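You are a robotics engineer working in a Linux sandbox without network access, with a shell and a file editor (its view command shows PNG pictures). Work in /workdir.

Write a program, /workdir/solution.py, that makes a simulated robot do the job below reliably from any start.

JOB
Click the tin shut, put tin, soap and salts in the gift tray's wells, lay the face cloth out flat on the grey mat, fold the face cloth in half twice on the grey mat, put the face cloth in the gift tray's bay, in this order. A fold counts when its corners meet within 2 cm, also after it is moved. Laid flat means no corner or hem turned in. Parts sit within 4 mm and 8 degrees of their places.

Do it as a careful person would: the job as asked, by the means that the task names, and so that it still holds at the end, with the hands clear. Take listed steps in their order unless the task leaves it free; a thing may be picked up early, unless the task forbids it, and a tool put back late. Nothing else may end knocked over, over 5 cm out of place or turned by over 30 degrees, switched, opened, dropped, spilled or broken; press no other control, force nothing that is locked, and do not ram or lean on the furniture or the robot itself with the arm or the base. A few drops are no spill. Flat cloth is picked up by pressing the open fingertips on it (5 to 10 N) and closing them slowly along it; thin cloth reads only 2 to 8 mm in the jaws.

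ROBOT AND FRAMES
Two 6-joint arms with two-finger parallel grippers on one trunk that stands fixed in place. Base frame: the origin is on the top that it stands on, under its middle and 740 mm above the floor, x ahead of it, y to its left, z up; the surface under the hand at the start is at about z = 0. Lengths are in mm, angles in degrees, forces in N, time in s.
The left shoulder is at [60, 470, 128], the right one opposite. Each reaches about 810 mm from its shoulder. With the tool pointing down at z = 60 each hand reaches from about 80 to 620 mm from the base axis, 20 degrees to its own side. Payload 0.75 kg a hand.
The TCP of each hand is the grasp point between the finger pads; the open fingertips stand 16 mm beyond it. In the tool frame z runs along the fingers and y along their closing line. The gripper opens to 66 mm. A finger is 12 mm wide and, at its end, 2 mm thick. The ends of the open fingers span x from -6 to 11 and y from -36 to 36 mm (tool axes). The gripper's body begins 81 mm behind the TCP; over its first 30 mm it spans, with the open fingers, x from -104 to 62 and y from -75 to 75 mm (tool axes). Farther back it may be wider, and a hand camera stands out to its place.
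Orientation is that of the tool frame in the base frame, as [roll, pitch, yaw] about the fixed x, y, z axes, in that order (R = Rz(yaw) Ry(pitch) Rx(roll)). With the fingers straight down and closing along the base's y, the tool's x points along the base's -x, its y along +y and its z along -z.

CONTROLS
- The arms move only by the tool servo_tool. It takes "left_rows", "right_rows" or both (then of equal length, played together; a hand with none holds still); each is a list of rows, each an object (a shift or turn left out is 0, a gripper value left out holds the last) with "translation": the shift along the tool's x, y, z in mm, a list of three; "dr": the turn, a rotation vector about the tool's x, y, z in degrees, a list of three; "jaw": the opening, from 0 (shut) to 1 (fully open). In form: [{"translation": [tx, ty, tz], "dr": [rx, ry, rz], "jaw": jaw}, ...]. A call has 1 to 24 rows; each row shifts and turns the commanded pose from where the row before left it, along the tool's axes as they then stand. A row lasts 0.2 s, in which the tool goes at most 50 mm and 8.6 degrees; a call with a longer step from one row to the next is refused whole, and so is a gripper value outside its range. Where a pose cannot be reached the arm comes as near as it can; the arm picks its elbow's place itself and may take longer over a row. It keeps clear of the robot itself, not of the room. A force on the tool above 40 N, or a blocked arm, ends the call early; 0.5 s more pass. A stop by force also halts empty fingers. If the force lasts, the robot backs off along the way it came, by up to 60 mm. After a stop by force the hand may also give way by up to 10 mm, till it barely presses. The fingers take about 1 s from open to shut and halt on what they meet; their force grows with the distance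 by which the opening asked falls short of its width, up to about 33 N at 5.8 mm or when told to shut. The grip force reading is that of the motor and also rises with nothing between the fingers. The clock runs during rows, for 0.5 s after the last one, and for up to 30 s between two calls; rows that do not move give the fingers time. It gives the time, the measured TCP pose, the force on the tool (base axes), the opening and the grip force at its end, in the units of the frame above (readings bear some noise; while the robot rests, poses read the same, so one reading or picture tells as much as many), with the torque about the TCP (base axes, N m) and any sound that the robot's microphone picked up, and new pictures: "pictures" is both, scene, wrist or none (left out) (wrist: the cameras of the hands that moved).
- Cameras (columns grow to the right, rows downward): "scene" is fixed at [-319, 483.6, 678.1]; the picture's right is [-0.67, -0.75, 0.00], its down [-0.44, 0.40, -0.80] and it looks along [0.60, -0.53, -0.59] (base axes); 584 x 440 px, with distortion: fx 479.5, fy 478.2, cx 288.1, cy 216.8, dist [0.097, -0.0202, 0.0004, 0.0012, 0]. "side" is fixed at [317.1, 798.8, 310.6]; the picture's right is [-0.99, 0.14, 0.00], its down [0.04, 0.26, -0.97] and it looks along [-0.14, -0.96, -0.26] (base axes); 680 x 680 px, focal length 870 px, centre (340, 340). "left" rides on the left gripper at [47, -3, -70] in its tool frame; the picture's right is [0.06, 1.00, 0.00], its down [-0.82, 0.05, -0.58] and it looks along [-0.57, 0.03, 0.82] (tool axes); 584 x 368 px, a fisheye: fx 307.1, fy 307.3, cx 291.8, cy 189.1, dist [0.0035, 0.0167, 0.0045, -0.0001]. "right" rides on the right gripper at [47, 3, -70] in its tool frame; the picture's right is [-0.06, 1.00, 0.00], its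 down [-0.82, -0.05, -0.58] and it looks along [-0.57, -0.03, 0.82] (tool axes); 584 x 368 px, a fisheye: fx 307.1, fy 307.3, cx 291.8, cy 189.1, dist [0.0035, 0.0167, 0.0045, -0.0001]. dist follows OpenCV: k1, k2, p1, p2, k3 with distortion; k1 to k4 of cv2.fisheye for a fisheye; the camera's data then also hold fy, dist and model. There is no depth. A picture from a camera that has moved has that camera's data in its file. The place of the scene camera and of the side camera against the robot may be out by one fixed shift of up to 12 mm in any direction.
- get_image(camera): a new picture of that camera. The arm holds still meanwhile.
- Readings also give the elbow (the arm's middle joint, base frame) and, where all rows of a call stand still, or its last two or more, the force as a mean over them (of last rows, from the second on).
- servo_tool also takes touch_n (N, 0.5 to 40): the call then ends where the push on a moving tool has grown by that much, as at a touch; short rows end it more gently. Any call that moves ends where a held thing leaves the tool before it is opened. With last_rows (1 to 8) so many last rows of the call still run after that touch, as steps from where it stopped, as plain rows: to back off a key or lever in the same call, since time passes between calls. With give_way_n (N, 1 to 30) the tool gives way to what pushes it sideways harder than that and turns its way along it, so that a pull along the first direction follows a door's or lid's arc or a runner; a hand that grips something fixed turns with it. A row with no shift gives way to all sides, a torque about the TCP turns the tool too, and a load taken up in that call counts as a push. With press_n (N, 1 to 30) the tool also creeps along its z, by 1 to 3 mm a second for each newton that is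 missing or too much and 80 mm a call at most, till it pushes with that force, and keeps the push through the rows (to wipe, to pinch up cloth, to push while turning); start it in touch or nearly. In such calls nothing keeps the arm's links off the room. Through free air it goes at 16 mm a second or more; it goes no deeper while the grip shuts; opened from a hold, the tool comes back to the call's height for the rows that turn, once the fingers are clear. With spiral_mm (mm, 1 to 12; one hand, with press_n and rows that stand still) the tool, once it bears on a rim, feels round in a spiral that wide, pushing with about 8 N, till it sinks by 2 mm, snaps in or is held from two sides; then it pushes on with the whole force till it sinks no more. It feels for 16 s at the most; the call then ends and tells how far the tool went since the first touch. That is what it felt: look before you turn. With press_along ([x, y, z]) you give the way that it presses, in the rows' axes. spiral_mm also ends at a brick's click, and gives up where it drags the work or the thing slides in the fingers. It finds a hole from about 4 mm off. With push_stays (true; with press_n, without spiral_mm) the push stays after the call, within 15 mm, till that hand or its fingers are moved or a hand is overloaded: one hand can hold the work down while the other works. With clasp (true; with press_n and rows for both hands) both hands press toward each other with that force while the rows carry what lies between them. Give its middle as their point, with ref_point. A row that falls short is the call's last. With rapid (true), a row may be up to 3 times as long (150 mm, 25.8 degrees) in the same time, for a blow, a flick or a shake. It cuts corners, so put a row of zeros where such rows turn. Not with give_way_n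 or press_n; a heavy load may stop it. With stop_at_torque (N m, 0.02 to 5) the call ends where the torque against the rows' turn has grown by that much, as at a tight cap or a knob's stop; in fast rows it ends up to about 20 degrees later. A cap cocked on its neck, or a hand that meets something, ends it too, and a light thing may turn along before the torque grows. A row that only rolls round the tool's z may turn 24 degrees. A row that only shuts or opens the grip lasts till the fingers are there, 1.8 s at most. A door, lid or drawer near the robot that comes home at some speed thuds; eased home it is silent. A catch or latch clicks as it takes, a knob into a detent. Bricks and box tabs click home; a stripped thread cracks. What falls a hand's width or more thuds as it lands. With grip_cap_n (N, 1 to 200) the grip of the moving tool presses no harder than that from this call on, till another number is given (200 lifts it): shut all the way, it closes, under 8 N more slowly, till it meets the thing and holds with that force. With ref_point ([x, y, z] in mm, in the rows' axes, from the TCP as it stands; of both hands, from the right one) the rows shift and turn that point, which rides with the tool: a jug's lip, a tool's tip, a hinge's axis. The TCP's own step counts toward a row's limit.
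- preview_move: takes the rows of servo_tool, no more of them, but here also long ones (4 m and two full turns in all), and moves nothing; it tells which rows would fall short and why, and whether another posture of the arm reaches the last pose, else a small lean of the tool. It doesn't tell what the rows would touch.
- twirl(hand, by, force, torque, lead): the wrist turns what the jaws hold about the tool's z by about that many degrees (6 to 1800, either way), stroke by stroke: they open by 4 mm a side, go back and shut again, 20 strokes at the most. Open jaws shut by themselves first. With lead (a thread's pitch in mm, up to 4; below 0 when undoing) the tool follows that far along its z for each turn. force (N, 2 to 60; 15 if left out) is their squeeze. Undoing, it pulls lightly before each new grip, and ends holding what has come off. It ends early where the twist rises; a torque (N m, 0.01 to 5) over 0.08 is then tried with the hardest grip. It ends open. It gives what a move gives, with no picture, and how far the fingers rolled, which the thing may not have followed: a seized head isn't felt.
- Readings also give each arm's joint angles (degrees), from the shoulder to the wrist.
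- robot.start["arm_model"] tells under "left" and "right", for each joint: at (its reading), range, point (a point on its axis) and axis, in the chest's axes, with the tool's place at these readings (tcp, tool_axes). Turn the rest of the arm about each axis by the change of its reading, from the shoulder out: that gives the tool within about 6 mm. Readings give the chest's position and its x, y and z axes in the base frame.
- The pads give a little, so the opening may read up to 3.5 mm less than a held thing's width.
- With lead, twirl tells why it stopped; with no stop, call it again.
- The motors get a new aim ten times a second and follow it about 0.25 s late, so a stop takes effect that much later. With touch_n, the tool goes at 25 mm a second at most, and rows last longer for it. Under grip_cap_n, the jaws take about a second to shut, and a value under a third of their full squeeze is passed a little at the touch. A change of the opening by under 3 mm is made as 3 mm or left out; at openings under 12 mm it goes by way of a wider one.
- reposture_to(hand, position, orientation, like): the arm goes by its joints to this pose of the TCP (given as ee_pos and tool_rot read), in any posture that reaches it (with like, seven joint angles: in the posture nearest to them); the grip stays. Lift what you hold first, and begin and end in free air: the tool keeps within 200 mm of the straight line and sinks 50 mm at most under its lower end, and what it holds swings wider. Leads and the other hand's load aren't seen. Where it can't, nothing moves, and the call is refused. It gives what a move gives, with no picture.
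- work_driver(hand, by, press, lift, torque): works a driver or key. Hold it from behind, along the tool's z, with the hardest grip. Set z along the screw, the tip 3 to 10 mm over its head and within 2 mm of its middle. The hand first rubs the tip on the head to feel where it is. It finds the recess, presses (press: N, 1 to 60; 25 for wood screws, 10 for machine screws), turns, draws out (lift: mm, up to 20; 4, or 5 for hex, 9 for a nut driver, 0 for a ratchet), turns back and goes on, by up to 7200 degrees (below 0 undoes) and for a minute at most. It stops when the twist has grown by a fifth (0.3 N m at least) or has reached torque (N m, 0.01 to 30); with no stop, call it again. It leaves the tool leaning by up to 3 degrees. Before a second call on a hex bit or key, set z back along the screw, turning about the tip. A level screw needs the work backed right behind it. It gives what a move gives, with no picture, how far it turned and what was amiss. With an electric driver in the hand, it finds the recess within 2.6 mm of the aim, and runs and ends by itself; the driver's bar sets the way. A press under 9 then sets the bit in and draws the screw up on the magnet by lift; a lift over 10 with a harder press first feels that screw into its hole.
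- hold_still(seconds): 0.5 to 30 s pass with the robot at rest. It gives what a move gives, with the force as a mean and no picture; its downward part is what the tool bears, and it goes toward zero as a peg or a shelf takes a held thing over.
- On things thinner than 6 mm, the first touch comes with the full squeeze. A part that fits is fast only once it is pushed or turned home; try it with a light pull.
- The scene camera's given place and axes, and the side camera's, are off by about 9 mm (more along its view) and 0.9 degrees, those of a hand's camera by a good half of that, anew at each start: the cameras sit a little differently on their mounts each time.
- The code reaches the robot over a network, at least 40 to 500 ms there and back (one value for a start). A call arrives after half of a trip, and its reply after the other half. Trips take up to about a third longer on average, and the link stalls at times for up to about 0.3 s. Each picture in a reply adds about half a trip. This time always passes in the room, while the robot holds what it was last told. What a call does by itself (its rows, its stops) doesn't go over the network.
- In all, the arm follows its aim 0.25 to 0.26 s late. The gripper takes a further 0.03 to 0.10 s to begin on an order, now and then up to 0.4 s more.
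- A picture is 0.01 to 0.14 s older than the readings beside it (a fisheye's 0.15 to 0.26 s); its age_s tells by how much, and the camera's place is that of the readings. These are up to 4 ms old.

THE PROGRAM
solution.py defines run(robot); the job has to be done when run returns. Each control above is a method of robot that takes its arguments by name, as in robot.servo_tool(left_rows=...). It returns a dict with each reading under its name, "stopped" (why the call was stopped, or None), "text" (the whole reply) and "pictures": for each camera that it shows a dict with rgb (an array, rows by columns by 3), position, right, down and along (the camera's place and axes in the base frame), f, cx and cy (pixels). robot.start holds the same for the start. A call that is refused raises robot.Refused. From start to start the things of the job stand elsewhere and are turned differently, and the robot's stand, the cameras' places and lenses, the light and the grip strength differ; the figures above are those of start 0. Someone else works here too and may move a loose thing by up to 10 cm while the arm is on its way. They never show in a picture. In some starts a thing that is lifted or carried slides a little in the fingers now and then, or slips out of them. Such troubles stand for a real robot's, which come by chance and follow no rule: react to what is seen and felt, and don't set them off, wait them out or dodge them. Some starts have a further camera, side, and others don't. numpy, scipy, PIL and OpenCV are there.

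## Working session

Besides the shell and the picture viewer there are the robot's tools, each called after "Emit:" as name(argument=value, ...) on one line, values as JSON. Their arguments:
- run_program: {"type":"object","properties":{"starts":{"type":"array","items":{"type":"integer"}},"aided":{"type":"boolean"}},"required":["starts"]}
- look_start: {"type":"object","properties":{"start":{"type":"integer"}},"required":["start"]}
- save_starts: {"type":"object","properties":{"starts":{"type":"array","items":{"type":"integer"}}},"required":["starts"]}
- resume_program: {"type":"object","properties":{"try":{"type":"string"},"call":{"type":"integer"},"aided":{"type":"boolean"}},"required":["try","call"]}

Start 0 reads:
time_s: 0.0
left_ee_pos: [338.8, 97.9, 214.0]
left_tool_rot: [179.3, -0.6, 179.8]
left_ft_force: [0.2, 0.2, 1.0]
left_ft_torque: [0.0, -0.03, -0.01]
left_finger_gap: 66.1
left_grasp_force: 0.0
left_joint angles: [53.2, 22.6, 0.0, 61.4, 0.1, 97.0, 52.9]
left_elbow: [162.2, 333.8, 382.1]
right_ee_pos: [288.8, -203.9, 314.5]
right_tool_rot: [-179.4, -0.5, -179.7]
right_ft_force: [-0.4, -0.8, -0.2]
right_ft_torque: [0.01, -0.01, -0.01]
right_finger_gap: 66.1
right_grasp_force: 0.1
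right_joint angles: [49.3, 1.4, 0.0, 71.6, 0.0, 107.8, 49.0]
right_elbow: [104.0, -418.9, 426.9]
chest position: [0.0, -0.0, 128.0]
chest axes: [[1.0, 0.0004, 0.0], [-0.0004, 1.0, 0.0], [0.0, 0.0, 1.0]]
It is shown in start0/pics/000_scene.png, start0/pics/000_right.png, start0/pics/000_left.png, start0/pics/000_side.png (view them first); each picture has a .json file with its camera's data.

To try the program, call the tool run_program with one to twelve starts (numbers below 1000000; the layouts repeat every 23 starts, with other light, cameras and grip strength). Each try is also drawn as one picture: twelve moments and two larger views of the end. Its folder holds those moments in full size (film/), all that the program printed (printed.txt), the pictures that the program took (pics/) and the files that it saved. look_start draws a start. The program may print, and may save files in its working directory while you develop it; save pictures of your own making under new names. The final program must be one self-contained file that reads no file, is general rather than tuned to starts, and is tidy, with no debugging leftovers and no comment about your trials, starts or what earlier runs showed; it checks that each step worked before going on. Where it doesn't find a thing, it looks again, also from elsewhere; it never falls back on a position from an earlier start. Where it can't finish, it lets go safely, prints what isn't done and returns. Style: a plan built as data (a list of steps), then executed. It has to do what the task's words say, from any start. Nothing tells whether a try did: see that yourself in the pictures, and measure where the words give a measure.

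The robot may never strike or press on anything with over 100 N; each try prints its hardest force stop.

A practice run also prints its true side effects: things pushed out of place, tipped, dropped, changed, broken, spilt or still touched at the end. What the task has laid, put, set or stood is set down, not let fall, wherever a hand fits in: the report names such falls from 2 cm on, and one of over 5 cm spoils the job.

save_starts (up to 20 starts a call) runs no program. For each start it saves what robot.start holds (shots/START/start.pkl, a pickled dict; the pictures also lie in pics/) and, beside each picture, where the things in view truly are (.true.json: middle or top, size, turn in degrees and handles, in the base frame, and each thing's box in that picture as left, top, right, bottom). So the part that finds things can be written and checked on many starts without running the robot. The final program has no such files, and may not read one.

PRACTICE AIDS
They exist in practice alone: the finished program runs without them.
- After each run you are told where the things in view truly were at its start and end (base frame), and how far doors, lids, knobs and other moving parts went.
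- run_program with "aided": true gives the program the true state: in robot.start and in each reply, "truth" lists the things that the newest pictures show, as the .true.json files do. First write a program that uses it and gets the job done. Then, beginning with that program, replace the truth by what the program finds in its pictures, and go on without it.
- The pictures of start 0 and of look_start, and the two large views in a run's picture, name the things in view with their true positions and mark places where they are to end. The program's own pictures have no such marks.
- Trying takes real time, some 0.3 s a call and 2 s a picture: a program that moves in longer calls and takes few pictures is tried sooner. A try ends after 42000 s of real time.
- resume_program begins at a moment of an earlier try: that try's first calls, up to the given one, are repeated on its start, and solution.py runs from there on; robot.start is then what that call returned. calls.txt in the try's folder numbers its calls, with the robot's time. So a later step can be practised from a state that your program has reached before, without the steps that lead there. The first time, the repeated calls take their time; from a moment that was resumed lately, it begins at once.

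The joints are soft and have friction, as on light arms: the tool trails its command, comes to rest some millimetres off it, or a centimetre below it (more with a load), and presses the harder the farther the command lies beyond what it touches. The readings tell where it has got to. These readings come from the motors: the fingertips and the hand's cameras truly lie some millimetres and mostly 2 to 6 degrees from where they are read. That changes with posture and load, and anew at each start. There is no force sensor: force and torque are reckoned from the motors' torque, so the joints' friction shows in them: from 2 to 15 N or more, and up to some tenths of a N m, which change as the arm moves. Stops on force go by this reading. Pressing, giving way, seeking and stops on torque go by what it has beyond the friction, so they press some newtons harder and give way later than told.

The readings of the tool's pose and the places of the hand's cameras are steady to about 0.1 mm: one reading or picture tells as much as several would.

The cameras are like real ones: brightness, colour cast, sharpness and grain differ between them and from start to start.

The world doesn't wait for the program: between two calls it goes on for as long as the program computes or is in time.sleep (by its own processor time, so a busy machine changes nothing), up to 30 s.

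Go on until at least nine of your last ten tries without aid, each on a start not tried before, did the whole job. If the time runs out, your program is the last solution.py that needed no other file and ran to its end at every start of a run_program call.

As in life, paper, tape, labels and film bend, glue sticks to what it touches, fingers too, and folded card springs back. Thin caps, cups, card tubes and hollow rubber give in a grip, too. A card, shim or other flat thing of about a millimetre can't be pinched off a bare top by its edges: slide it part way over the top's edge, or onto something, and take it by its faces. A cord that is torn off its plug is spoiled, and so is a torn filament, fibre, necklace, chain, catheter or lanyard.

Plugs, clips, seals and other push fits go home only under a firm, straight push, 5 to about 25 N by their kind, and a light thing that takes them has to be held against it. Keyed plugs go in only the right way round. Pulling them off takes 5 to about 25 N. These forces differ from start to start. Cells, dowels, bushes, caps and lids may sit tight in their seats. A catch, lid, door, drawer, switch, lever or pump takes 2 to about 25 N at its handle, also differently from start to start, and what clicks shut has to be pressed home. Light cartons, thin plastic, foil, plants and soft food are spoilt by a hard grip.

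```bash
cd /workdir; ls -laR . | head -60; cat start0/pics/*.json; nproc; free -g; python3 -V; pip list 2>/dev/null | head -80
```

```text
.:
total 16
drwxr-xr-x  4 agent agent 4096 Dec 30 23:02 .
drwxr-xr-x 22 root  root  4096 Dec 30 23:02 ..
drwxr-xr-x  2 agent agent 4096 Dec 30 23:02 pics
drwxr-xr-x  3 agent agent 4096 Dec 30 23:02 start0

./pics:
total 8
drwxr-xr-x 2 agent agent 4096 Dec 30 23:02 .
drwxr-xr-x 4 agent agent 4096 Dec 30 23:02 ..

./start0:
total 12
drwxr-xr-x 3 agent agent 4096 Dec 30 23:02 .
drwxr-xr-x 4 agent agent 4096 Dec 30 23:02 ..
drwxr-xr-x 2 agent agent 4096 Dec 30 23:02 pics

./start0/pics:
total 1516
drwxr-xr-x 2 agent agent   4096 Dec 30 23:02 .
drwxr-xr-x 3 agent agent   4096 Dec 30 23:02 ..
-rw-r--r-- 1 agent agent    269 Jan  1  1970 000_left.json
-rw-r--r-- 1 agent agent 229882 Jan  1  1970 000_left.png
-rw-r--r-- 1 agent agent    272 Jan  1  1970 000_right.json
-rw-r--r-- 1 agent agent 240637 Jan  1  1970 000_right.png
-rw-r--r-- 1 agent agent    274 Jan  1  1970 000_scene.json
-rw-r--r-- 1 agent agent 409108 Jan  1  1970 000_scene.png
-rw-r--r-- 1 agent agent    194 Jan  1  1970 000_side.json
-rw-r--r-- 1 agent agent 640204 Jan  1  1970 000_side.png
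{"position": [293.3, 94.7, 284.6], "right": [-0.0541, 0.9985, 0.0142], "down": [0.823, 0.0366, 0.5669], "along": [0.5656, 0.0424, -0.8236], "f": 307.1, "cx": 291.8, "cy": 189.1, "fy": 307.3, "dist": [0.0035, 0.0167, 0.0045, -0.0001], "model": "fisheye", "age_s": 0.214}{"position": [242.8, -199.9, 384.6], "right": [0.0567, 0.9983, -0.0103], "down": [0.822, -0.0408, 0.568], "along": [0.5666, -0.0407, -0.8229], "f": 307.1, "cx": 291.8, "cy": 189.1, "fy": 307.3, "dist": [0.0035, 0.0167, 0.0045, -0.0001], "model": "fisheye", "age_s": 0.226}{"position": [-319.0, 483.6, 678.1], "right": [-0.6652, -0.7466, 0.0], "down": [-0.4439, 0.3955, -0.8041], "along": [0.6004, -0.5349, -0.5945], "f": 479.5, "cx": 288.1, "cy": 216.8, "fy": 478.2, "dist": [0.097, -0.0202, 0.0004, 0.0012, 0], "model": "radial", "age_s": 0.064}{"position": [317.1, 798.8, 310.6], "right": [-0.9901, 0.1406, 0.0], "down": [0.0366, 0.2576, -0.9656], "along": [-0.1358, -0.956, -0.2602], "f": 870.4, "cx": 340.0, "cy": 340.0, "age_s": 0.082}2
               total        used        free      shared  buff/cache   available
Mem:               3           0           3           0           0           3
Swap:              0           0           0
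Python 3.13.15
```

View /workdir/start0/pics/000_scene.png

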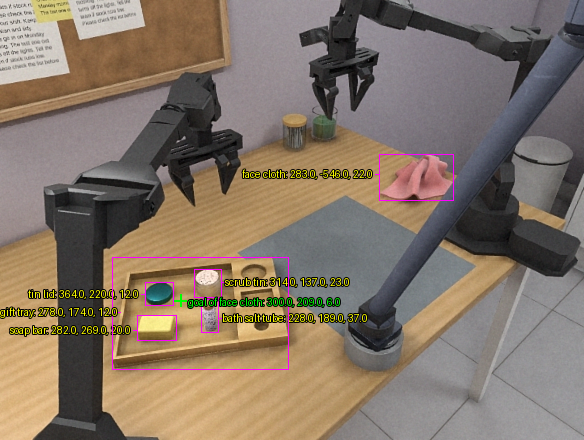

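View /workdir/start0/pics/000_right.png

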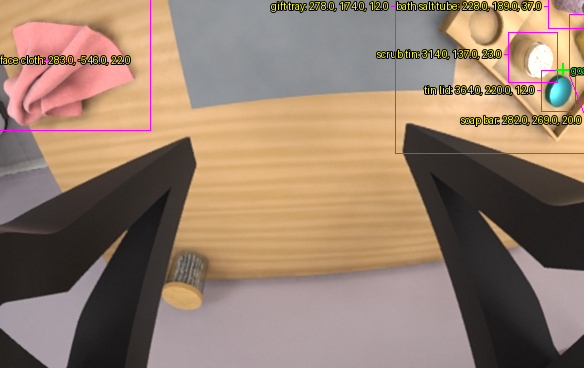

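View /workdir/start0/pics/000_left.png

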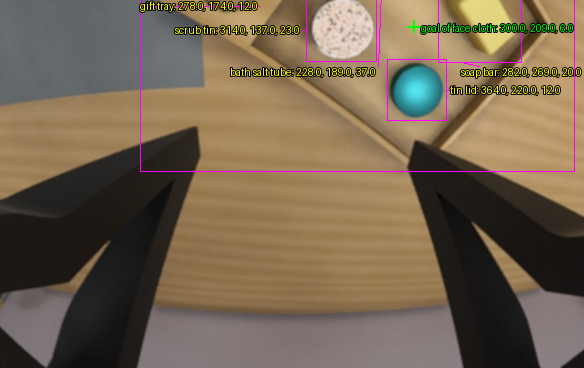

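View /workdir/start0/pics/000_side.png

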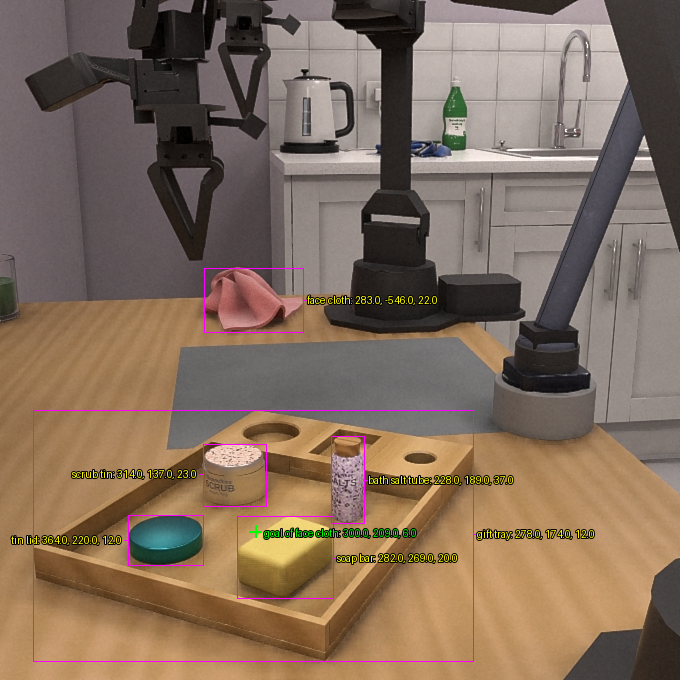

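Emit:
save_starts(starts=[0,1,2,3,4,5,6,7,8,9,10,11,12,13,14,15,16,17,18,19])

```text
shots/0: start.pkl, pics/000_scene.true.json, pics/000_right.true.json, pics/000_left.true.json, pics/000_side.true.json
shots/1: start.pkl, pics/000_scene.true.json, pics/000_right.true.json, pics/000_left.true.json, pics/000_side.true.json
shots/2: start.pkl, pics/000_scene.true.json, pics/000_right.true.json, pics/000_left.true.json, pics/000_side.true.json
shots/3: start.pkl, pics/000_scene.true.json, pics/000_right.true.json, pics/000_left.true.json, pics/000_side.true.json
shots/4: start.pkl, pics/000_scene.true.json, pics/000_right.true.json, pics/000_left.true.json, pics/000_side.true.json
shots/5: start.pkl, pics/000_scene.true.json, pics/000_right.true.json, pics/000_left.true.json, pics/000_side.true.json
shots/6: start.pkl, pics/000_scene.true.json, pics/000_right.true.json, pics/000_left.true.json, pics/000_side.true.json
shots/7: start.pkl, pics/000_scene.true.json, pics/000_right.true.json, pics/000_left.true.json, pics/000_side.true.json
shots/8: start.pkl, pics/000_scene.true.json, pics/000_right.true.json, pics/000_left.true.json, pics/000_side.true.json
shots/9: start.pkl, pics/000_scene.true.json, pics/000_right.true.json, pics/000_left.true.json, pics/000_side.true.json
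shots/10: start.pkl, pics/000_scene.true.json, pics/000_right.true.json, pics/000_left.true.json, pics/000_side.true.json
shots/11: start.pkl, pics/000_scene.true.json, pics/000_right.true.json, pics/000_left.true.json, pics/000_side.true.json
shots/12: start.pkl, pics/000_scene.true.json, pics/000_right.true.json, pics/000_left.true.json, pics/000_side.true.json
shots/13: start.pkl, pics/000_scene.true.json, pics/000_right.true.json, pics/000_left.true.json, pics/000_side.true.json
shots/14: start.pkl, pics/000_scene.true.json, pics/000_right.true.json, pics/000_left.true.json, pics/000_side.true.json
shots/15: start.pkl, pics/000_scene.true.json, pics/000_right.true.json, pics/000_left.true.json, pics/000_side.true.json
shots/16: start.pkl, pics/000_scene.true.json, pics/000_right.true.json, pics/000_left.true.json, pics/000_side.true.json
shots/17: start.pkl, pics/000_scene.true.json, pics/000_right.true.json, pics/000_left.true.json, pics/000_side.true.json
shots/18: start.pkl, pics/000_scene.true.json, pics/000_right.true.json, pics/000_left.true.json, pics/000_side.true.json
shots/19: start.pkl, pics/000_scene.true.json, pics/000_right.true.json, pics/000_left.true.json, pics/000_side.true.json
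```

```bash
cd /workdir; python3 -c "
import numpy, scipy, cv2, PIL
print(numpy.__version__, scipy.__version__, cv2.__version__, PIL.__version__)
"; python3 -c "import matplotlib; print(matplotlib.__version__)"; python3 -c "import mujoco"; python3 -c "import torch"; python3 -c "import sklearn"; python3 -c "import skimage"; which gcc g++ cc clang
```

```text
2.3.5 1.16.1 4.12.0 12.3.0Traceback (most recent call last):
  File "<string>", line 1, in <module>
    import matplotlib; print(matplotlib.__version__)
    ^^^^^^^^^^^^^^^^^
ModuleNotFoundError: No module named 'matplotlib'
Traceback (most recent call last):
  File "<string>", line 1, in <module>
    import torch
ModuleNotFoundError: No module named 'torch'
Traceback (most recent call last):
  File "<string>", line 1, in <module>
    import sklearn
ModuleNotFoundError: No module named 'sklearn'
Traceback (most recent call last):
  File "<string>", line 1, in <module>
    import skimage
ModuleNotFoundError: No module named 'skimage'
which: no gcc in (/usr/local/sbin:/usr/local/bin:/usr/sbin:/usr/bin:/sbin:/bin)
which: no g++ in (/usr/local/sbin:/usr/local/bin:/usr/sbin:/usr/bin:/sbin:/bin)
which: no cc in (/usr/local/sbin:/usr/local/bin:/usr/sbin:/usr/bin:/sbin:/bin)
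which: no clang in (/usr/local/sbin:/usr/local/bin:/usr/sbin:/usr/bin:/sbin:/bin)
```

```bash
cd /workdir; python3 -c "import mujoco; print(mujoco.__version__)"; ls shots/0 shots/0/pics; cat shots/0/pics/000_scene.true.json; echo; python3 -c "
import pickle
s=pickle.load(open('shots/0/start.pkl','rb'))
for k,v in s.items():
    if k=='pictures':
        for c,p in v.items(): print(c,{a:(b if a!='rgb' else b.shape) for a,b in p.items()})
    else: print(k,':',v)
"
```

```text
3.10.0
shots/0:
pics
start.pkl

shots/0/pics:
000_left.json
000_left.png
000_left.true.json
000_right.json
000_right.png
000_right.true.json
000_scene.json
000_scene.png
000_scene.true.json
000_side.json
000_side.png
000_side.true.json
{"time_s": 0.0, "things": [{"name": "scrub tin", "centre": [314.0, 137.0, 23.0], "size": [50.0, 50.0, 34.0], "yaw": 147.0, "tilt": 0, "foot_top_z": [6.0, 40.0], "box": [194, 269, 221, 297]}, {"name": "soap bar", "centre": [282.0, 269.0, 20.0], "size": [40.0, 60.0, 28.0], "yaw": 139.0, "tilt": 0, "foot_top_z": [6.0, 34.0], "box": [137, 315, 176, 340]}, {"name": "bath salt tube", "centre": [228.0, 189.0, 37.0], "size": [25.0, 25.0, 62.0], "yaw": 147.0, "tilt": 0, "foot_top_z": [6.0, 68.0], "box": [201, 299, 218, 332]}, {"name": "tin lid", "centre": [364.0, 220.0, 12.0], "size": [52.0, 52.0, 12.0], "yaw": 147.0, "tilt": 0, "foot_top_z": [6.0, 19.0], "box": [145, 282, 173, 305]}, {"name": "face cloth", "centre": [283.0, -546.0, 22.0], "corners": [[188.0, -594.0, 5.0], [314.0, -646.0, 25.0], [316.0, -409.0, 3.0], [234.0, -437.0, 30.0]], "top_z": 60.0, "own_corners": [[252.0, -615.0, 6.0], [335.0, -558.0, 3.0], [316.0, -409.0, 3.0], [188.0, -594.0, 5.0]], "lies_open": 0.33, "box": [379, 154, 453, 200]}, {"name": "grey mat", "top": [185.0, -160.0, 0.0], "size": [360.0, 380.0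], "yaw": 90.0}, {"name": "gift tray's bay", "top": [300.0, 209.0, 6.0], "size": [208.0, 206.0], "yaw": 147.0}, {"name": "gift tray", "centre": [278.0, 174.0, 12.0], "size": [220.0, 300.0, 24.0], "yaw": 147.0, "tilt": 0, "foot_top_z": [0.0, 24.0], "box": [112, 257, 288, 369]}]}
stopped : None
text : time_s: 0.0
left_ee_pos: [338.8, 97.9, 214.0]
left_tool_rot: [179.3, -0.6, 179.8]
left_ft_force: [0.2, 0.2, 1.0]
left_ft_torque: [0.0, -0.03, -0.01]
left_finger_gap: 66.1
left_grasp_force: 0.0
left_joint angles: [53.2, 22.6, 0.0, 61.4, 0.1, 97.0, 52.9]
left_elbow: [162.2, 333.8, 382.1]
right_ee_pos: [288.8, -203.9, 314.5]
right_tool_rot: [-179.4, -0.5, -179.7]
right_ft_force: [-0.4, -0.8, -0.2]
right_ft_torque: [0.01, -0.01, -0.01]
right_finger_gap: 66.1
right_grasp_force: 0.1
right_joint angles: [49.3, 1.4, 0.0, 71.6, 0.0, 107.8, 49.0]
right_elbow: [104.0, -418.9, 426.9]
chest position: [0.0, -0.0, 128.0]
chest axes: [[1.0, 0.0004, 0.0], [-0.0004, 1.0, 0.0], [0.0, 0.0, 1.0]]
time_s : 0.0
left_ee_pos : [338.8, 97.9, 214.0]
left_tool_rot : [179.3, -0.6, 179.8]
left_ft_force : [0.2, 0.2, 1.0]
left_ft_torque : [0.0, -0.03, -0.01]
left_finger_gap : 66.1
left_grasp_force : 0.0
left_joint angles : [53.2, 22.6, 0.0, 61.4, 0.1, 97.0, 52.9]
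left_elbow : [162.2, 333.8, 382.1]
right_ee_pos : [288.8, -203.9, 314.5]
right_tool_rot : [-179.4, -0.5, -179.7]
right_ft_force : [-0.4, -0.8, -0.2]
right_ft_torque : [0.01, -0.01, -0.01]
right_finger_gap : 66.1
right_grasp_force : 0.1
right_joint angles : [49.3, 1.4, 0.0, 71.6, 0.0, 107.8, 49.0]
right_elbow : [104.0, -418.9, 426.9]
chest position : [0.0, -0.0, 128.0]
chest axes : [[1.0, 0.0004, 0.0], [-0.0004, 1.0, 0.0], [0.0, 0.0, 1.0]]
scene {'position': array([-319. ,  483.6,  678.1]), 'right': array([-0.6652, -0.7466,  0.    ]), 'down': array([-0.4439,  0.3955, -0.8041]), 'along': array([ 0.6004, -0.5349, -0.5945]), 'f': 479.5, 'cx': 288.1, 'cy': 216.8, 'fy': 478.2, 'dist': array([ 0.097 , -0.0202,  0.0004,  0.0012,  0.    ]), 'model': 'radial', 'age_s': 0.064, 'rgb': (440, 584, 3)}
right {'position': array([ 242.8, -199.9,  384.6]), 'right': array([ 0.0567,  0.9983, -0.0103]), 'down': array([ 0.822 , -0.0408,  0.568 ]), 'along': array([ 0.5666, -0.0407, -0.8229]), 'f': 307.1, 'cx': 291.8, 'cy': 189.1, 'fy': 307.3, 'dist': array([ 0.0035,  0.0167,  0.0045, -0.0001]), 'model': 'fisheye', 'age_s': 0.226, 'rgb': (368, 584, 3)}
left {'position': array([293.3,  94.7, 284.6]), 'right': array([-0.0541,  0.9985,  0.0142]), 'down': array([0.823 , 0.0366, 0.5669]), 'along': array([ 0.5656,  0.0424, -0.8236]), 'f': 307.1, 'cx': 291.8, 'cy': 189.1, 'fy': 307.3, 'dist': array([ 0.0035,  0.0167,  0.0045, -0.0001]), 'model': 'fisheye', 'age_s': 0.214, 'rgb': (368, 584, 3)}
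side {'position': array([317.1, 798.8, 310.6]), 'right': array([-0.9901,  0.1406,  0.    ]), 'down': array([ 0.0366,  0.2576, -0.9656]), 'along': array([-0.1358, -0.956 , -0.2602]), 'f': 870.4, 'cx': 340.0, 'cy': 340.0, 'age_s': 0.082, 'rgb': (680, 680, 3)}
arm_model : {'left': {'at': [53.17, 22.58, 0.0, 61.4, 0.06, 97.0, 52.87], 'range': [[-175.0, 175.0], [-104.0, 70.0], [0.0, 0.0], [2.0, 178.0], [-175.0, 175.0], [-105.0, 126.0], [-175.0, 175.0]], 'point': [[60.0, 470.0, -48.0], [60.0, 470.0, 0.0], [60.0, 470.0, 0.0], [162.0, 333.8, 254.2], [281.2, 174.6, 275.1], [340.9, 95.0, 285.6], [339.7, 96.4, 180.9]], 'axis': [[0.0, 0.0, -1.0], [0.8004, 0.5995, 0.0], [0.0, 0.0, 0.0], [0.8004, 0.5995, 0.0], [-0.5962, 0.796, -0.1048], [0.8005, 0.5994, -0.001], [0.0111, -0.0131, 0.9999]], 'slides': [False, False, False, False, False, False, False], 'tcp': [338.7, 97.6, 85.9], 'tool_axes': [[-0.9999, 0.0045, 0.0103], [0.0046, 0.9999, 0.0131], [-0.0103, 0.0131, -0.9999]]}, 'right': {'at': [49.31, 1.36, 0.0, 71.61, 0.03, 107.82, 49.03], 'range': [[-175.0, 175.0], [-104.0, 70.0], [0.0, 0.0], [2.0, 178.0], [-175.0, 175.0], [-105.0, 126.0], [-175.0, 175.0]], 'point': [[60.0, -470.0, -48.0], [60.0, -470.0, 0.0], [60.0, -470.0, 0.0], [103.5, -419.5, 298.5], [228.1, -274.5, 357.1], [290.5, -202.0, 386.4], [289.5, -203.0, 281.6]], 'axis': [[0.0, 0.0, 1.0], [-0.7582, 0.652, 0.0], [0.0, 0.0, 0.0], [-0.7582, 0.652, 0.0], [0.6234, 0.725, 0.2928], [-0.7583, 0.6519, 0.0005], [-0.0094, -0.0103, -0.9999]], 'slides': [False, False, False, False, False, False, False], 'tcp': [288.7, -204.0, 186.6], 'tool_axes': [[-1.0, -0.0041, 0.0087], [-0.0042, 0.9999, -0.0102], [-0.0086, -0.0103, -0.9999]]}}
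```

```bash
cd /workdir; mkdir -p dev tmp; cat > dev/montage.py <<'E'
import sys, cv2, numpy as np
def montage(files, out, cols=3, scale=1.0, labels=None):
    ims=[cv2.imread(f) if isinstance(f,str) else f for f in files]
    ims=[cv2.resize(i,None,fx=scale,fy=scale,interpolation=cv2.INTER_AREA if scale<1 else cv2.INTER_CUBIC) for i in ims]
    h=max(i.shape[0] for i in ims); w=max(i.shape[1] for i in ims)
    rows=(len(ims)+cols-1)//cols
    M=np.zeros((rows*h,cols*w,3),np.uint8)
    for k,i in enumerate(ims):
        i=i.copy()
        lab=labels[k] if labels else (files[k][-28:] if isinstance(files[k],str) else str(k))
        cv2.putText(i,lab,(3,14),cv2.FONT_HERSHEY_SIMPLEX,0.45,(0,0,0),3); cv2.putText(i,lab,(3,14),cv2.FONT_HERSHEY_SIMPLEX,0.45,(0,255,255),1)
        M[(k//cols)*h:(k//cols)*h+i.shape[0],(k%cols)*w:(k%cols)*w+i.shape[1]]=i
    cv2.imwrite(out,M)
if __name__=='__main__':
    montage(sys.argv[4:],sys.argv[1],int(sys.argv[2]),float(sys.argv[3]))
E
python3 dev/montage.py tmp/m1.png 3 1.0 shots/{1,2,3,4,5,6,7,8,9}/pics/000_scene.png
python3 dev/montage.py tmp/m2.png 3 1.0 shots/{10,11,12,13,14,15,16,17,18}/pics/000_scene.png
python3 - <<'E'
import json,glob,pickle
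for s in range(20):
    t={}
    for f in glob.glob(f'shots/{s}/pics/*.true.json'):
        for th in json.load(open(f))['things']: t[th['name']]=th
    st=pickle.load(open(f'shots/{s}/start.pkl','rb'))
    print('---',s,list(st['pictures']), st['left_ee_pos'],st['right_ee_pos'], st['pictures']['scene']['position'], st['pictures'].get('side',{}).get('position'))
    for n,th in t.items():
        print('  ',n,{k:v for k,v in th.items() if k not in('name','box','tilt','corners','foot_top_z')})
E
```

```text
--- 0 ['scene', 'right', 'left', 'side'] [338.8, 97.9, 214.0] [288.8, -203.9, 314.5] [-319.   483.6  678.1] [317.1 798.8 310.6]
   scrub tin {'centre': [314.0, 137.0, 23.0], 'size': [50.0, 50.0, 34.0], 'yaw': 147.0}
   soap bar {'centre': [282.0, 269.0, 20.0], 'size': [40.0, 60.0, 28.0], 'yaw': 139.0}
   bath salt tube {'centre': [228.0, 189.0, 37.0], 'size': [25.0, 25.0, 62.0], 'yaw': 147.0}
   tin lid {'centre': [364.0, 220.0, 12.0], 'size': [52.0, 52.0, 12.0], 'yaw': 147.0}
   face cloth {'centre': [283.0, -546.0, 22.0], 'top_z': 60.0, 'own_corners': [[252.0, -615.0, 6.0], [335.0, -558.0, 3.0], [316.0, -409.0, 3.0], [188.0, -594.0, 5.0]], 'lies_open': 0.33}
   grey mat {'top': [185.0, -160.0, 0.0], 'size': [360.0, 380.0], 'yaw': 90.0}
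   gift tray's bay {'top': [300.0, 209.0, 6.0], 'size': [208.0, 206.0], 'yaw': 147.0}
   gift tray {'centre': [278.0, 174.0, 12.0], 'size': [220.0, 300.0, 24.0], 'yaw': 147.0}
--- 1 ['scene', 'right', 'left', 'side'] [341.3, 86.9, 213.5] [357.1, -215.2, 215.1] [-288.  -849.2 1051. ] [ 501.  -926.3  321.5]
   scrub tin {'centre': [242.0, 87.0, 23.0], 'size': [50.0, 50.0, 34.0], 'yaw': 88.0}
   soap bar {'centre': [340.0, 181.0, 20.0], 'size': [40.0, 60.0, 28.0], 'yaw': 80.0}
   bath salt tube {'centre': [244.0, 187.0, 37.0], 'size': [25.0, 25.0, 62.0], 'yaw': 88.0}
   tin lid {'centre': [339.0, 85.0, 12.0], 'size': [52.0, 52.0, 12.0], 'yaw': 88.0}
   face cloth {'centre': [306.0, -437.0, 22.0], 'top_z': 59.0, 'own_corners': [[272.0, -508.0, 3.0], [355.0, -454.0, 3.0], [352.0, -302.0, 3.0], [209.0, -481.0, 4.0]], 'lies_open': 0.33}
   grey mat {'top': [185.0, -110.0, 0.0], 'size': [360.0, 380.0], 'yaw': 90.0}
   gift tray's bay {'top': [297.0, 135.0, 6.0], 'size': [208.0, 206.0], 'yaw': 88.0}
   gift tray {'centre': [256.0, 136.0, 12.0], 'size': [220.0, 300.0, 24.0], 'yaw': 88.0}
   cotton bud pot {'centre': [675.0, -380.0, 48.0], 'size': [74.0, 74.0, 95.0], 'yaw': -75.0}
--- 2 ['scene', 'right', 'left', 'side'] [328.5, 128.3, 247.3] [317.2, -154.4, 271.7] [-234.  -729.6  652.3] [ 428.9 -944.1  341.3]
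   scrub tin {'centre': [237.0, 245.0, 23.0], 'size': [50.0, 50.0, 34.0], 'yaw': 31.0}
   soap bar {'centre': [369.0, 215.0, 20.0], 'size': [40.0, 60.0, 28.0], 'yaw': 23.0}
   bath salt tube {'centre': [321.0, 298.0, 37.0], 'size': [25.0, 25.0, 62.0], 'yaw': 31.0}
   tin lid {'centre': [289.0, 163.0, 12.0], 'size': [52.0, 52.0, 12.0], 'yaw': 31.0}
   face cloth {'centre': [350.0, -418.0, 20.0], 'top_z': 58.0, 'own_corners': [[304.0, -480.0, 3.0], [399.0, -447.0, 3.0], [419.0, -292.0, 3.0], [246.0, -448.0, 4.0]], 'lies_open': 0.35}
   grey mat {'top': [185.0, -110.0, 0.0], 'size': [360.0, 380.0], 'yaw': 90.0}
   gift tray's bay {'top': [307.0, 225.0, 6.0], 'size': [208.0, 206.0], 'yaw': 31.0}
   gift tray {'centre': [286.0, 260.0, 12.0], 'size': [220.0, 300.0, 24.0], 'yaw': 31.0}
--- 3 ['scene', 'right', 'left', 'side'] [285.9, 41.8, 259.2] [271.3, -226.9, 304.8] [-241.9 -686.   851.5] [577.1 621.2 512.1]
   scrub tin {'centre': [267.0, 243.0, 23.0], 'size': [50.0, 50.0, 34.0], 'yaw': -96.0}
   soap bar {'centre': [164.0, 155.0, 20.0], 'size': [40.0, 60.0, 28.0], 'yaw': -104.0}
   bath salt tube {'centre': [259.0, 143.0, 37.0], 'size': [25.0, 25.0, 62.0], 'yaw': -96.0}
   tin lid {'centre': [170.0, 250.0, 12.0], 'size': [52.0, 52.0, 12.0], 'yaw': -96.0}
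   face cloth {'centre': [283.0, -552.0, 21.0], 'top_z': 59.0, 'own_corners': [[271.0, -627.0, 5.0], [336.0, -551.0, 3.0], [284.0, -411.0, 3.0], [194.0, -623.0, 4.0]], 'lies_open': 0.34}
   grey mat {'top': [185.0, -210.0, 0.0], 'size': [360.0, 380.0], 'yaw': 90.0}
   gift tray's bay {'top': [209.0, 198.0, 6.0], 'size': [208.0, 206.0], 'yaw': -96.0}
   gift tray {'centre': [250.0, 194.0, 12.0], 'size': [220.0, 300.0, 24.0], 'yaw': -96.0}
--- 4 ['scene', 'right', 'left', 'side'] [348.8, 52.0, 213.1] [342.3, -237.8, 242.4] [-314.9 -649.2  853.2] [-309.6  610.2  534.5]
   scrub tin {'centre': [204.0, 263.0, 23.0], 'size': [50.0, 50.0, 34.0], 'yaw': -86.0}
   soap bar {'centre': [117.0, 158.0, 20.0], 'size': [40.0, 60.0, 28.0], 'yaw': -94.0}
   bath salt tube {'centre': [213.0, 163.0, 37.0], 'size': [25.0, 25.0, 62.0], 'yaw': -86.0}
   tin lid {'centre': [108.0, 254.0, 12.0], 'size': [52.0, 52.0, 12.0], 'yaw': -86.0}
   face cloth {'centre': [310.0, -505.0, 20.0], 'top_z': 58.0, 'own_corners': [[286.0, -575.0, 4.0], [364.0, -515.0, 3.0], [335.0, -363.0, 3.0], [205.0, -560.0, 4.0]], 'lies_open': 0.35}
   grey mat {'top': [185.0, -210.0, 0.0], 'size': [360.0, 380.0], 'yaw': 90.0}
   gift tray's bay {'top': [155.0, 209.0, 6.0], 'size': [208.0, 206.0], 'yaw': -86.0}
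   gift tray {'centre': [196.0, 212.0, 12.0], 'size': [220.0, 300.0, 24.0], 'yaw': -86.0}
   cotton bud pot {'centre': [675.0, -480.0, 48.0], 'size': [74.0, 74.0, 95.0], 'yaw': -75.0}
--- 5 ['scene', 'right', 'left', 'side'] [304.1, 179.8, 255.8] [324.9, -137.5, 236.1] [-382.   434.5  632.9] [563.5 701.3 447.4]
   scrub tin {'centre': [288.0, 172.0, 23.0], 'size': [50.0, 50.0, 34.0], 'yaw': 105.0}
   soap bar {'centre': [354.0, 290.0, 20.0], 'size': [40.0, 60.0, 28.0], 'yaw': 97.0}
   bath salt tube {'centre': [261.0, 268.0, 37.0], 'size': [25.0, 25.0, 62.0], 'yaw': 105.0}
   tin lid {'centre': [381.0, 198.0, 12.0], 'size': [52.0, 52.0, 12.0], 'yaw': 105.0}
   face cloth {'centre': [271.0, -333.0, 21.0], 'top_z': 59.0, 'own_corners': [[260.0, -407.0, 5.0], [327.0, -338.0, 3.0], [285.0, -192.0, 3.0], [179.0, -399.0, 5.0]], 'lies_open': 0.35}
   grey mat {'top': [185.0, -60.0, 0.0], 'size': [360.0, 380.0], 'yaw': 90.0}
   gift tray's bay {'top': [327.0, 233.0, 6.0], 'size': [208.0, 206.0], 'yaw': 105.0}
   gift tray {'centre': [287.0, 223.0, 12.0], 'size': [220.0, 300.0, 24.0], 'yaw': 105.0}
   cotton bud pot {'centre': [675.0, -330.0, 48.0], 'size': [74.0, 74.0, 95.0], 'yaw': -75.0}
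--- 6 ['scene', 'right', 'left', 'side'] [321.0, 146.2, 241.0] [314.4, -159.8, 214.5] [-305.4  316.1  856.5] [560.6 712.8 351.1]
   scrub tin {'centre': [285.0, 184.0, 23.0], 'size': [50.0, 50.0, 34.0], 'yaw': -172.0}
   soap bar {'centre': [176.0, 264.0, 20.0], 'size': [40.0, 60.0, 28.0], 'yaw': 180.0}
   bath salt tube {'centre': [186.0, 169.0, 37.0], 'size': [25.0, 25.0, 62.0], 'yaw': -172.0}
   tin lid {'centre': [270.0, 280.0, 12.0], 'size': [52.0, 52.0, 12.0], 'yaw': -172.0}
   face cloth {'centre': [277.0, -406.0, 22.0], 'top_z': 59.0, 'own_corners': [[249.0, -476.0, 6.0], [329.0, -418.0, 3.0], [301.0, -267.0, 3.0], [179.0, -457.0, 4.0]], 'lies_open': 0.33}
   grey mat {'top': [185.0, -110.0, 0.0], 'size': [360.0, 380.0], 'yaw': 90.0}
   gift tray's bay {'top': [229.0, 230.0, 6.0], 'size': [208.0, 206.0], 'yaw': -172.0}
   gift tray {'centre': [234.0, 189.0, 12.0], 'size': [220.0, 300.0, 24.0], 'yaw': -172.0}
   cotton bud pot {'centre': [675.0, -380.0, 48.0], 'size': [74.0, 74.0, 95.0], 'yaw': -75.0}
--- 7 ['scene', 'right', 'left', 'side'] [343.5, 78.3, 243.1] [304.8, -285.9, 258.6] [ -295.  -1318.8  1330.3] [274.8 767.9 442.6]
   scrub tin {'centre': [304.0, 177.0, 23.0], 'size': [50.0, 50.0, 34.0], 'yaw': -175.0}
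   soap bar {'centre': [198.0, 263.0, 20.0], 'size': [40.0, 60.0, 28.0], 'yaw': 177.0}
   bath salt tube {'centre': [204.0, 167.0, 37.0], 'size': [25.0, 25.0, 62.0], 'yaw': -175.0}
   tin lid {'centre': [294.0, 274.0, 12.0], 'size': [52.0, 52.0, 12.0], 'yaw': -175.0}
   face cloth {'centre': [316.0, -575.0, 21.0], 'top_z': 57.0, 'own_corners': [[284.0, -648.0, 5.0], [366.0, -592.0, 3.0], [358.0, -439.0, 3.0], [210.0, -613.0, 5.0]], 'lies_open': 0.34}
   grey mat {'top': [185.0, -210.0, 0.0], 'size': [360.0, 380.0], 'yaw': 90.0}
   gift tray's bay {'top': [250.0, 226.0, 6.0], 'size': [208.0, 206.0], 'yaw': -175.0}
   gift tray {'centre': [253.0, 185.0, 12.0], 'size': [220.0, 300.0, 24.0], 'yaw': -175.0}
--- 8 ['scene', 'right', 'left', 'side'] [396.8, 469.9, 285.4] [288.9, -386.0, 292.4] [150.8 647.8 885.3] [ 198.8 -995.7  498.3]
   scrub tin {'centre': [213.0, 35.0, 23.0], 'size': [50.0, 50.0, 34.0], 'yaw': 41.0}
   soap bar {'centre': [349.0, 29.0, 20.0], 'size': [40.0, 60.0, 28.0], 'yaw': 33.0}
   bath salt tube {'centre': [287.0, 103.0, 37.0], 'size': [25.0, 25.0, 62.0], 'yaw': 41.0}
   tin lid {'centre': [279.0, -36.0, 12.0], 'size': [52.0, 52.0, 12.0], 'yaw': 41.0}
   face cloth {'centre': [294.0, -450.0, 21.0], 'top_z': 58.0, 'own_corners': [[263.0, -521.0, 5.0], [346.0, -465.0, 3.0], [330.0, -313.0, 3.0], [199.0, -499.0, 6.0]], 'lies_open': 0.34}
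   grey mat {'top': [185.0, -160.0, 0.0], 'size': [360.0, 380.0], 'yaw': 90.0}
   gift tray's bay {'top': [286.0, 28.0, 6.0], 'size': [208.0, 206.0], 'yaw': 41.0}
--- 9 ['scene', 'right', 'left', 'side'] [345.8, 69.2, 213.1] [308.0, -171.9, 256.0] [ -207.4 -1016.2  1090.2] [ -678.6 -1489.6   824. ]
   scrub tin {'centre': [299.0, 244.0, 23.0], 'size': [50.0, 50.0, 34.0], 'yaw': -136.0}
   soap bar {'centre': [163.0, 243.0, 20.0], 'size': [40.0, 60.0, 28.0], 'yaw': -144.0}
   bath salt tube {'centre': [229.0, 173.0, 37.0], 'size': [25.0, 25.0, 62.0], 'yaw': -136.0}
   tin lid {'centre': [230.0, 312.0, 12.0], 'size': [52.0, 52.0, 12.0], 'yaw': -136.0}
   face cloth {'centre': [305.0, -537.0, 21.0], 'top_z': 58.0, 'own_corners': [[285.0, -610.0, 7.0], [361.0, -547.0, 3.0], [327.0, -397.0, 3.0], [213.0, -598.0, 4.0]], 'lies_open': 0.34}
   grey mat {'top': [185.0, -210.0, 0.0], 'size': [360.0, 380.0], 'yaw': 90.0}
   gift tray's bay {'top': [226.0, 247.0, 6.0], 'size': [208.0, 206.0], 'yaw': -136.0}
   gift tray {'centre': [255.0, 218.0, 12.0], 'size': [220.0, 300.0, 24.0], 'yaw': -136.0}
--- 10 ['scene', 'right', 'left', 'side'] [335.6, 107.4, 240.3] [318.4, -152.2, 214.6] [-198.3 -553.   865.1] [ 129.7 -980.6  392.8]
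   scrub tin {'centre': [221.0, 225.0, 23.0], 'size': [50.0, 50.0, 34.0], 'yaw': -8.0}
   soap bar {'centre': [304.0, 118.0, 20.0], 'size': [40.0, 60.0, 28.0], 'yaw': -16.0}
   bath salt tube {'centre': [320.0, 213.0, 37.0], 'size': [25.0, 25.0, 62.0], 'yaw': -8.0}
   tin lid {'centre': [209.0, 129.0, 12.0], 'size': [52.0, 52.0, 12.0], 'yaw': -8.0}
   face cloth {'centre': [302.0, -391.0, 21.0], 'top_z': 60.0, 'own_corners': [[282.0, -464.0, 8.0], [356.0, -397.0, 3.0], [315.0, -250.0, 3.0], [216.0, -455.0, 5.0]], 'lies_open': 0.33}
   grey mat {'top': [185.0, -110.0, 0.0], 'size': [360.0, 380.0], 'yaw': 90.0}
   gift tray's bay {'top': [263.0, 166.0, 6.0], 'size': [208.0, 206.0], 'yaw': -8.0}
   gift tray {'centre': [269.0, 206.0, 12.0], 'size': [220.0, 300.0, 24.0], 'yaw': -8.0}
--- 11 ['scene', 'right', 'left', 'side'] [287.9, 13.7, 213.1] [268.0, -230.6, 334.7] [-416.7 -666.2  710.1] [ 516.6 -985.1  452.6]
   scrub tin {'centre': [231.0, 211.0, 23.0], 'size': [50.0, 50.0, 34.0], 'yaw': -39.0}
   soap bar {'centre': [249.0, 76.0, 20.0], 'size': [40.0, 60.0, 28.0], 'yaw': -47.0}
   bath salt tube {'centre': [311.0, 150.0, 37.0], 'size': [25.0, 25.0, 62.0], 'yaw': -39.0}
   tin lid {'centre': [172.0, 134.0, 12.0], 'size': [52.0, 52.0, 12.0], 'yaw': -39.0}
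   face cloth {'centre': [285.0, -480.0, 23.0], 'top_z': 61.0, 'own_corners': [[284.0, -554.0, 6.0], [335.0, -471.0, 3.0], [251.0, -342.0, 3.0], [225.0, -564.0, 4.0]], 'lies_open': 0.31}
   grey mat {'top': [185.0, -210.0, 0.0], 'size': [360.0, 380.0], 'yaw': 90.0}
   gift tray's bay {'top': [237.0, 138.0, 6.0], 'size': [208.0, 206.0], 'yaw': -39.0}
   gift tray {'centre': [263.0, 170.0, 12.0], 'size': [220.0, 300.0, 24.0], 'yaw': -39.0}
--- 12 ['scene', 'right', 'left', 'side'] [351.8, 26.7, 216.2] [341.1, -240.8, 249.8] [ -26.1 -771.9  874.4] [ 436.4 -995.2  511.1]
   scrub tin {'centre': [222.0, 262.0, 23.0], 'size': [50.0, 50.0, 34.0], 'yaw': -75.0}
   soap bar {'centre': [156.0, 144.0, 20.0], 'size': [40.0, 60.0, 28.0], 'yaw': -83.0}
   bath salt tube {'centre': [249.0, 166.0, 37.0], 'size': [25.0, 25.0, 62.0], 'yaw': -75.0}
   tin lid {'centre': [129.0, 236.0, 12.0], 'size': [52.0, 52.0, 12.0], 'yaw': -75.0}
   face cloth {'centre': [309.0, -542.0, 23.0], 'top_z': 59.0, 'own_corners': [[299.0, -616.0, 5.0], [359.0, -537.0, 3.0], [291.0, -402.0, 3.0], [231.0, -619.0, 4.0]], 'lies_open': 0.32}
   grey mat {'top': [185.0, -210.0, 0.0], 'size': [360.0, 380.0], 'yaw': 90.0}
   gift tray's bay {'top': [183.0, 201.0, 6.0], 'size': [208.0, 206.0], 'yaw': -75.0}
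   gift tray {'centre': [223.0, 211.0, 12.0], 'size': [220.0, 300.0, 24.0], 'yaw': -75.0}
--- 13 ['scene', 'right', 'left', 'side'] [288.2, 3.6, 212.5] [336.7, -247.5, 254.8] [-342.5 -523.5  870.2] [-344.   579.9  454.5]
   scrub tin {'centre': [195.0, 181.0, 23.0], 'size': [50.0, 50.0, 34.0], 'yaw': 40.0}
   soap bar {'centre': [330.0, 170.0, 20.0], 'size': [40.0, 60.0, 28.0], 'yaw': 32.0}
   bath salt tube {'centre': [271.0, 246.0, 37.0], 'size': [25.0, 25.0, 62.0], 'yaw': 40.0}
   tin lid {'centre': [258.0, 107.0, 12.0], 'size': [52.0, 52.0, 12.0], 'yaw': 40.0}
   face cloth {'centre': [306.0, -482.0, 23.0], 'top_z': 61.0, 'own_corners': [[293.0, -555.0, 7.0], [358.0, -481.0, 3.0], [296.0, -343.0, 3.0], [228.0, -554.0, 4.0]], 'lies_open': 0.32}
   grey mat {'top': [185.0, -210.0, 0.0], 'size': [360.0, 380.0], 'yaw': 90.0}
   gift tray's bay {'top': [267.0, 171.0, 6.0], 'size': [208.0, 206.0], 'yaw': 40.0}
   gift tray {'centre': [241.0, 203.0, 12.0], 'size': [220.0, 300.0, 24.0], 'yaw': 40.0}
--- 14 ['scene', 'right', 'left', 'side'] [330.5, 121.8, 214.3] [328.1, -129.8, 214.1] [-206.9 -632.3  767.6] [582.6 746.3 323.2]
   scrub tin {'centre': [348.0, 163.0, 23.0], 'size': [50.0, 50.0, 34.0], 'yaw': 146.0}
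   soap bar {'centre': [319.0, 296.0, 20.0], 'size': [40.0, 60.0, 28.0], 'yaw': 138.0}
   bath salt tube {'centre': [264.0, 217.0, 37.0], 'size': [25.0, 25.0, 62.0], 'yaw': 146.0}
   tin lid {'centre': [400.0, 245.0, 12.0], 'size': [52.0, 52.0, 12.0], 'yaw': 146.0}
   face cloth {'centre': [315.0, -392.0, 22.0], 'top_z': 61.0, 'own_corners': [[303.0, -464.0, 8.0], [368.0, -389.0, 3.0], [295.0, -252.0, 3.0], [242.0, -471.0, 4.0]], 'lies_open': 0.33}
   grey mat {'top': [185.0, -110.0, 0.0], 'size': [360.0, 380.0], 'yaw': 90.0}
   gift tray's bay {'top': [336.0, 235.0, 6.0], 'size': [208.0, 206.0], 'yaw': 146.0}
   gift tray {'centre': [313.0, 201.0, 12.0], 'size': [220.0, 300.0, 24.0], 'yaw': 146.0}
--- 15 ['scene', 'right', 'left', 'side'] [349.4, 45.6, 213.2] [381.8, -352.0, 249.2] [ -398.8 -1001.6   769.3] [ 233.4 -980.4  346.3]
   scrub tin {'centre': [225.0, 52.0, 23.0], 'size': [50.0, 50.0, 34.0], 'yaw': 45.0}
   soap bar {'centre': [361.0, 55.0, 20.0], 'size': [40.0, 60.0, 28.0], 'yaw': 37.0}
   bath salt tube {'centre': [295.0, 124.0, 37.0], 'size': [25.0, 25.0, 62.0], 'yaw': 45.0}
   tin lid {'centre': [295.0, -15.0, 12.0], 'size': [52.0, 52.0, 12.0], 'yaw': 45.0}
   face cloth {'centre': [323.0, -411.0, 21.0], 'top_z': 59.0, 'own_corners': [[309.0, -487.0, 7.0], [379.0, -418.0, 3.0], [335.0, -269.0, 3.0], [246.0, -479.0, 4.0]], 'lies_open': 0.34}
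   grey mat {'top': [185.0, -110.0, 0.0], 'size': [360.0, 380.0], 'yaw': 90.0}
   gift tray's bay {'top': [298.0, 50.0, 6.0], 'size': [208.0, 206.0], 'yaw': 45.0}
   gift tray {'centre': [269.0, 79.0, 12.0], 'size': [220.0, 300.0, 24.0], 'yaw': 45.0}
   cotton bud pot {'centre': [675.0, -380.0, 48.0], 'size': [74.0, 74.0, 95.0], 'yaw': -75.0}
   jar candle {'centre': [665.0, -500.0, 45.0], 'size': [80.0, 80.0, 90.0], 'yaw': -100.0}
--- 16 ['scene', 'right', 'left', 'side'] [324.5, 138.2, 214.4] [362.8, -204.7, 214.3] [-228.7  602.3  647.7] [ 349.1 -946.6  433.9]
   scrub tin {'centre': [281.0, 268.0, 23.0], 'size': [50.0, 50.0, 34.0], 'yaw': -102.0}
   soap bar {'centre': [169.0, 190.0, 20.0], 'size': [40.0, 60.0, 28.0], 'yaw': -110.0}
   bath salt tube {'centre': [263.0, 169.0, 37.0], 'size': [25.0, 25.0, 62.0], 'yaw': -102.0}
   tin lid {'centre': [185.0, 285.0, 12.0], 'size': [52.0, 52.0, 12.0], 'yaw': -102.0}
   face cloth {'centre': [328.0, -442.0, 23.0], 'top_z': 60.0, 'own_corners': [[316.0, -513.0, 3.0], [379.0, -440.0, 3.0], [316.0, -302.0, 3.0], [243.0, -512.0, 4.0]], 'lies_open': 0.32}
   grey mat {'top': [185.0, -110.0, 0.0], 'size': [360.0, 380.0], 'yaw': 90.0}
   gift tray's bay {'top': [219.0, 229.0, 6.0], 'size': [208.0, 206.0], 'yaw': -102.0}
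   gift tray {'centre': [259.0, 221.0, 12.0], 'size': [220.0, 300.0, 24.0], 'yaw': -102.0}
   cotton bud pot {'centre': [675.0, -380.0, 48.0], 'size': [74.0, 74.0, 95.0], 'yaw': -75.0}
--- 17 ['scene', 'right', 'left', 'side'] [287.9, 13.3, 212.5] [332.0, -432.5, 272.6] [ 383.3 -686.2  906.8] [  220.3 -1070.3   356.1]
   scrub tin {'centre': [308.0, 34.0, 23.0], 'size': [50.0, 50.0, 34.0], 'yaw': 135.0}
   soap bar {'centre': [306.0, 170.0, 20.0], 'size': [40.0, 60.0, 28.0], 'yaw': 127.0}
   bath salt tube {'centre': [236.0, 104.0, 37.0], 'size': [25.0, 25.0, 62.0], 'yaw': 135.0}
   tin lid {'centre': [375.0, 104.0, 12.0], 'size': [52.0, 52.0, 12.0], 'yaw': 135.0}
   face cloth {'centre': [287.0, -554.0, 23.0], 'top_z': 60.0, 'own_corners': [[284.0, -629.0, 5.0], [332.0, -543.0, 3.0], [251.0, -418.0, 3.0], [218.0, -635.0, 4.0]], 'lies_open': 0.31}
   grey mat {'top': [185.0, -210.0, 0.0], 'size': [360.0, 380.0], 'yaw': 90.0}
   gift tray's bay {'top': [310.0, 107.0, 6.0], 'size': [208.0, 206.0], 'yaw': 135.0}
   gift tray {'centre': [281.0, 78.0, 12.0], 'size': [220.0, 300.0, 24.0], 'yaw': 135.0}
   cotton bud pot {'centre': [675.0, -480.0, 48.0], 'size': [74.0, 74.0, 95.0], 'yaw': -75.0}
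   jar candle {'centre': [665.0, -600.0, 45.0], 'size': [80.0, 80.0, 90.0], 'yaw': -100.0}
--- 18 ['scene', 'right', 'left', 'side'] [346.8, 60.3, 212.8] [359.0, -212.2, 215.2] [-292.  -669.   720.2] [ 612.  -911.   386.8]
   scrub tin {'centre': [299.0, 141.0, 23.0], 'size': [50.0, 50.0, 34.0], 'yaw': 91.0}
   soap bar {'centre': [391.0, 241.0, 20.0], 'size': [40.0, 60.0, 28.0], 'yaw': 83.0}
   bath salt tube {'centre': [295.0, 241.0, 37.0], 'size': [25.0, 25.0, 62.0], 'yaw': 91.0}
   tin lid {'centre': [396.0, 145.0, 12.0], 'size': [52.0, 52.0, 12.0], 'yaw': 91.0}
   face cloth {'centre': [273.0, -495.0, 21.0], 'top_z': 58.0, 'own_corners': [[247.0, -567.0, 7.0], [328.0, -507.0, 3.0], [301.0, -355.0, 3.0], [182.0, -551.0, 6.0]], 'lies_open': 0.34}
   grey mat {'top': [185.0, -160.0, 0.0], 'size': [360.0, 380.0], 'yaw': 90.0}
   gift tray's bay {'top': [351.0, 192.0, 6.0], 'size': [208.0, 206.0], 'yaw': 91.0}
   gift tray {'centre': [310.0, 191.0, 12.0], 'size': [220.0, 300.0, 24.0], 'yaw': 91.0}
   cotton bud pot {'centre': [675.0, -430.0, 48.0], 'size': [74.0, 74.0, 95.0], 'yaw': -75.0}
--- 19 ['scene', 'right', 'left', 'side'] [345.8, 66.7, 213.7] [297.3, -190.8, 286.8] [-289.7 -576.3  904.8] [ 349.  -985.6  425.4]
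   scrub tin {'centre': [145.0, 180.0, 23.0], 'size': [50.0, 50.0, 34.0], 'yaw': 111.0}
   soap bar {'centre': [197.0, 306.0, 20.0], 'size': [40.0, 60.0, 28.0], 'yaw': 103.0}
   bath salt tube {'centre': [107.0, 272.0, 37.0], 'size': [25.0, 25.0, 62.0], 'yaw': 111.0}
   tin lid {'centre': [235.0, 217.0, 12.0], 'size': [52.0, 52.0, 12.0], 'yaw': 111.0}
   face cloth {'centre': [306.0, -510.0, 22.0], 'top_z': 60.0, 'own_corners': [[281.0, -579.0, 7.0], [360.0, -519.0, 3.0], [319.0, -368.0, 3.0], [214.0, -569.0, 4.0]], 'lies_open': 0.33}
   grey mat {'top': [135.0, -160.0, 0.0], 'size': [360.0, 380.0], 'yaw': 90.0}
   gift tray's bay {'top': [176.0, 246.0, 6.0], 'size': [208.0, 206.0], 'yaw': 111.0}
   gift tray {'centre': [138.0, 231.0, 12.0], 'size': [220.0, 300.0, 24.0], 'yaw': 111.0}
```

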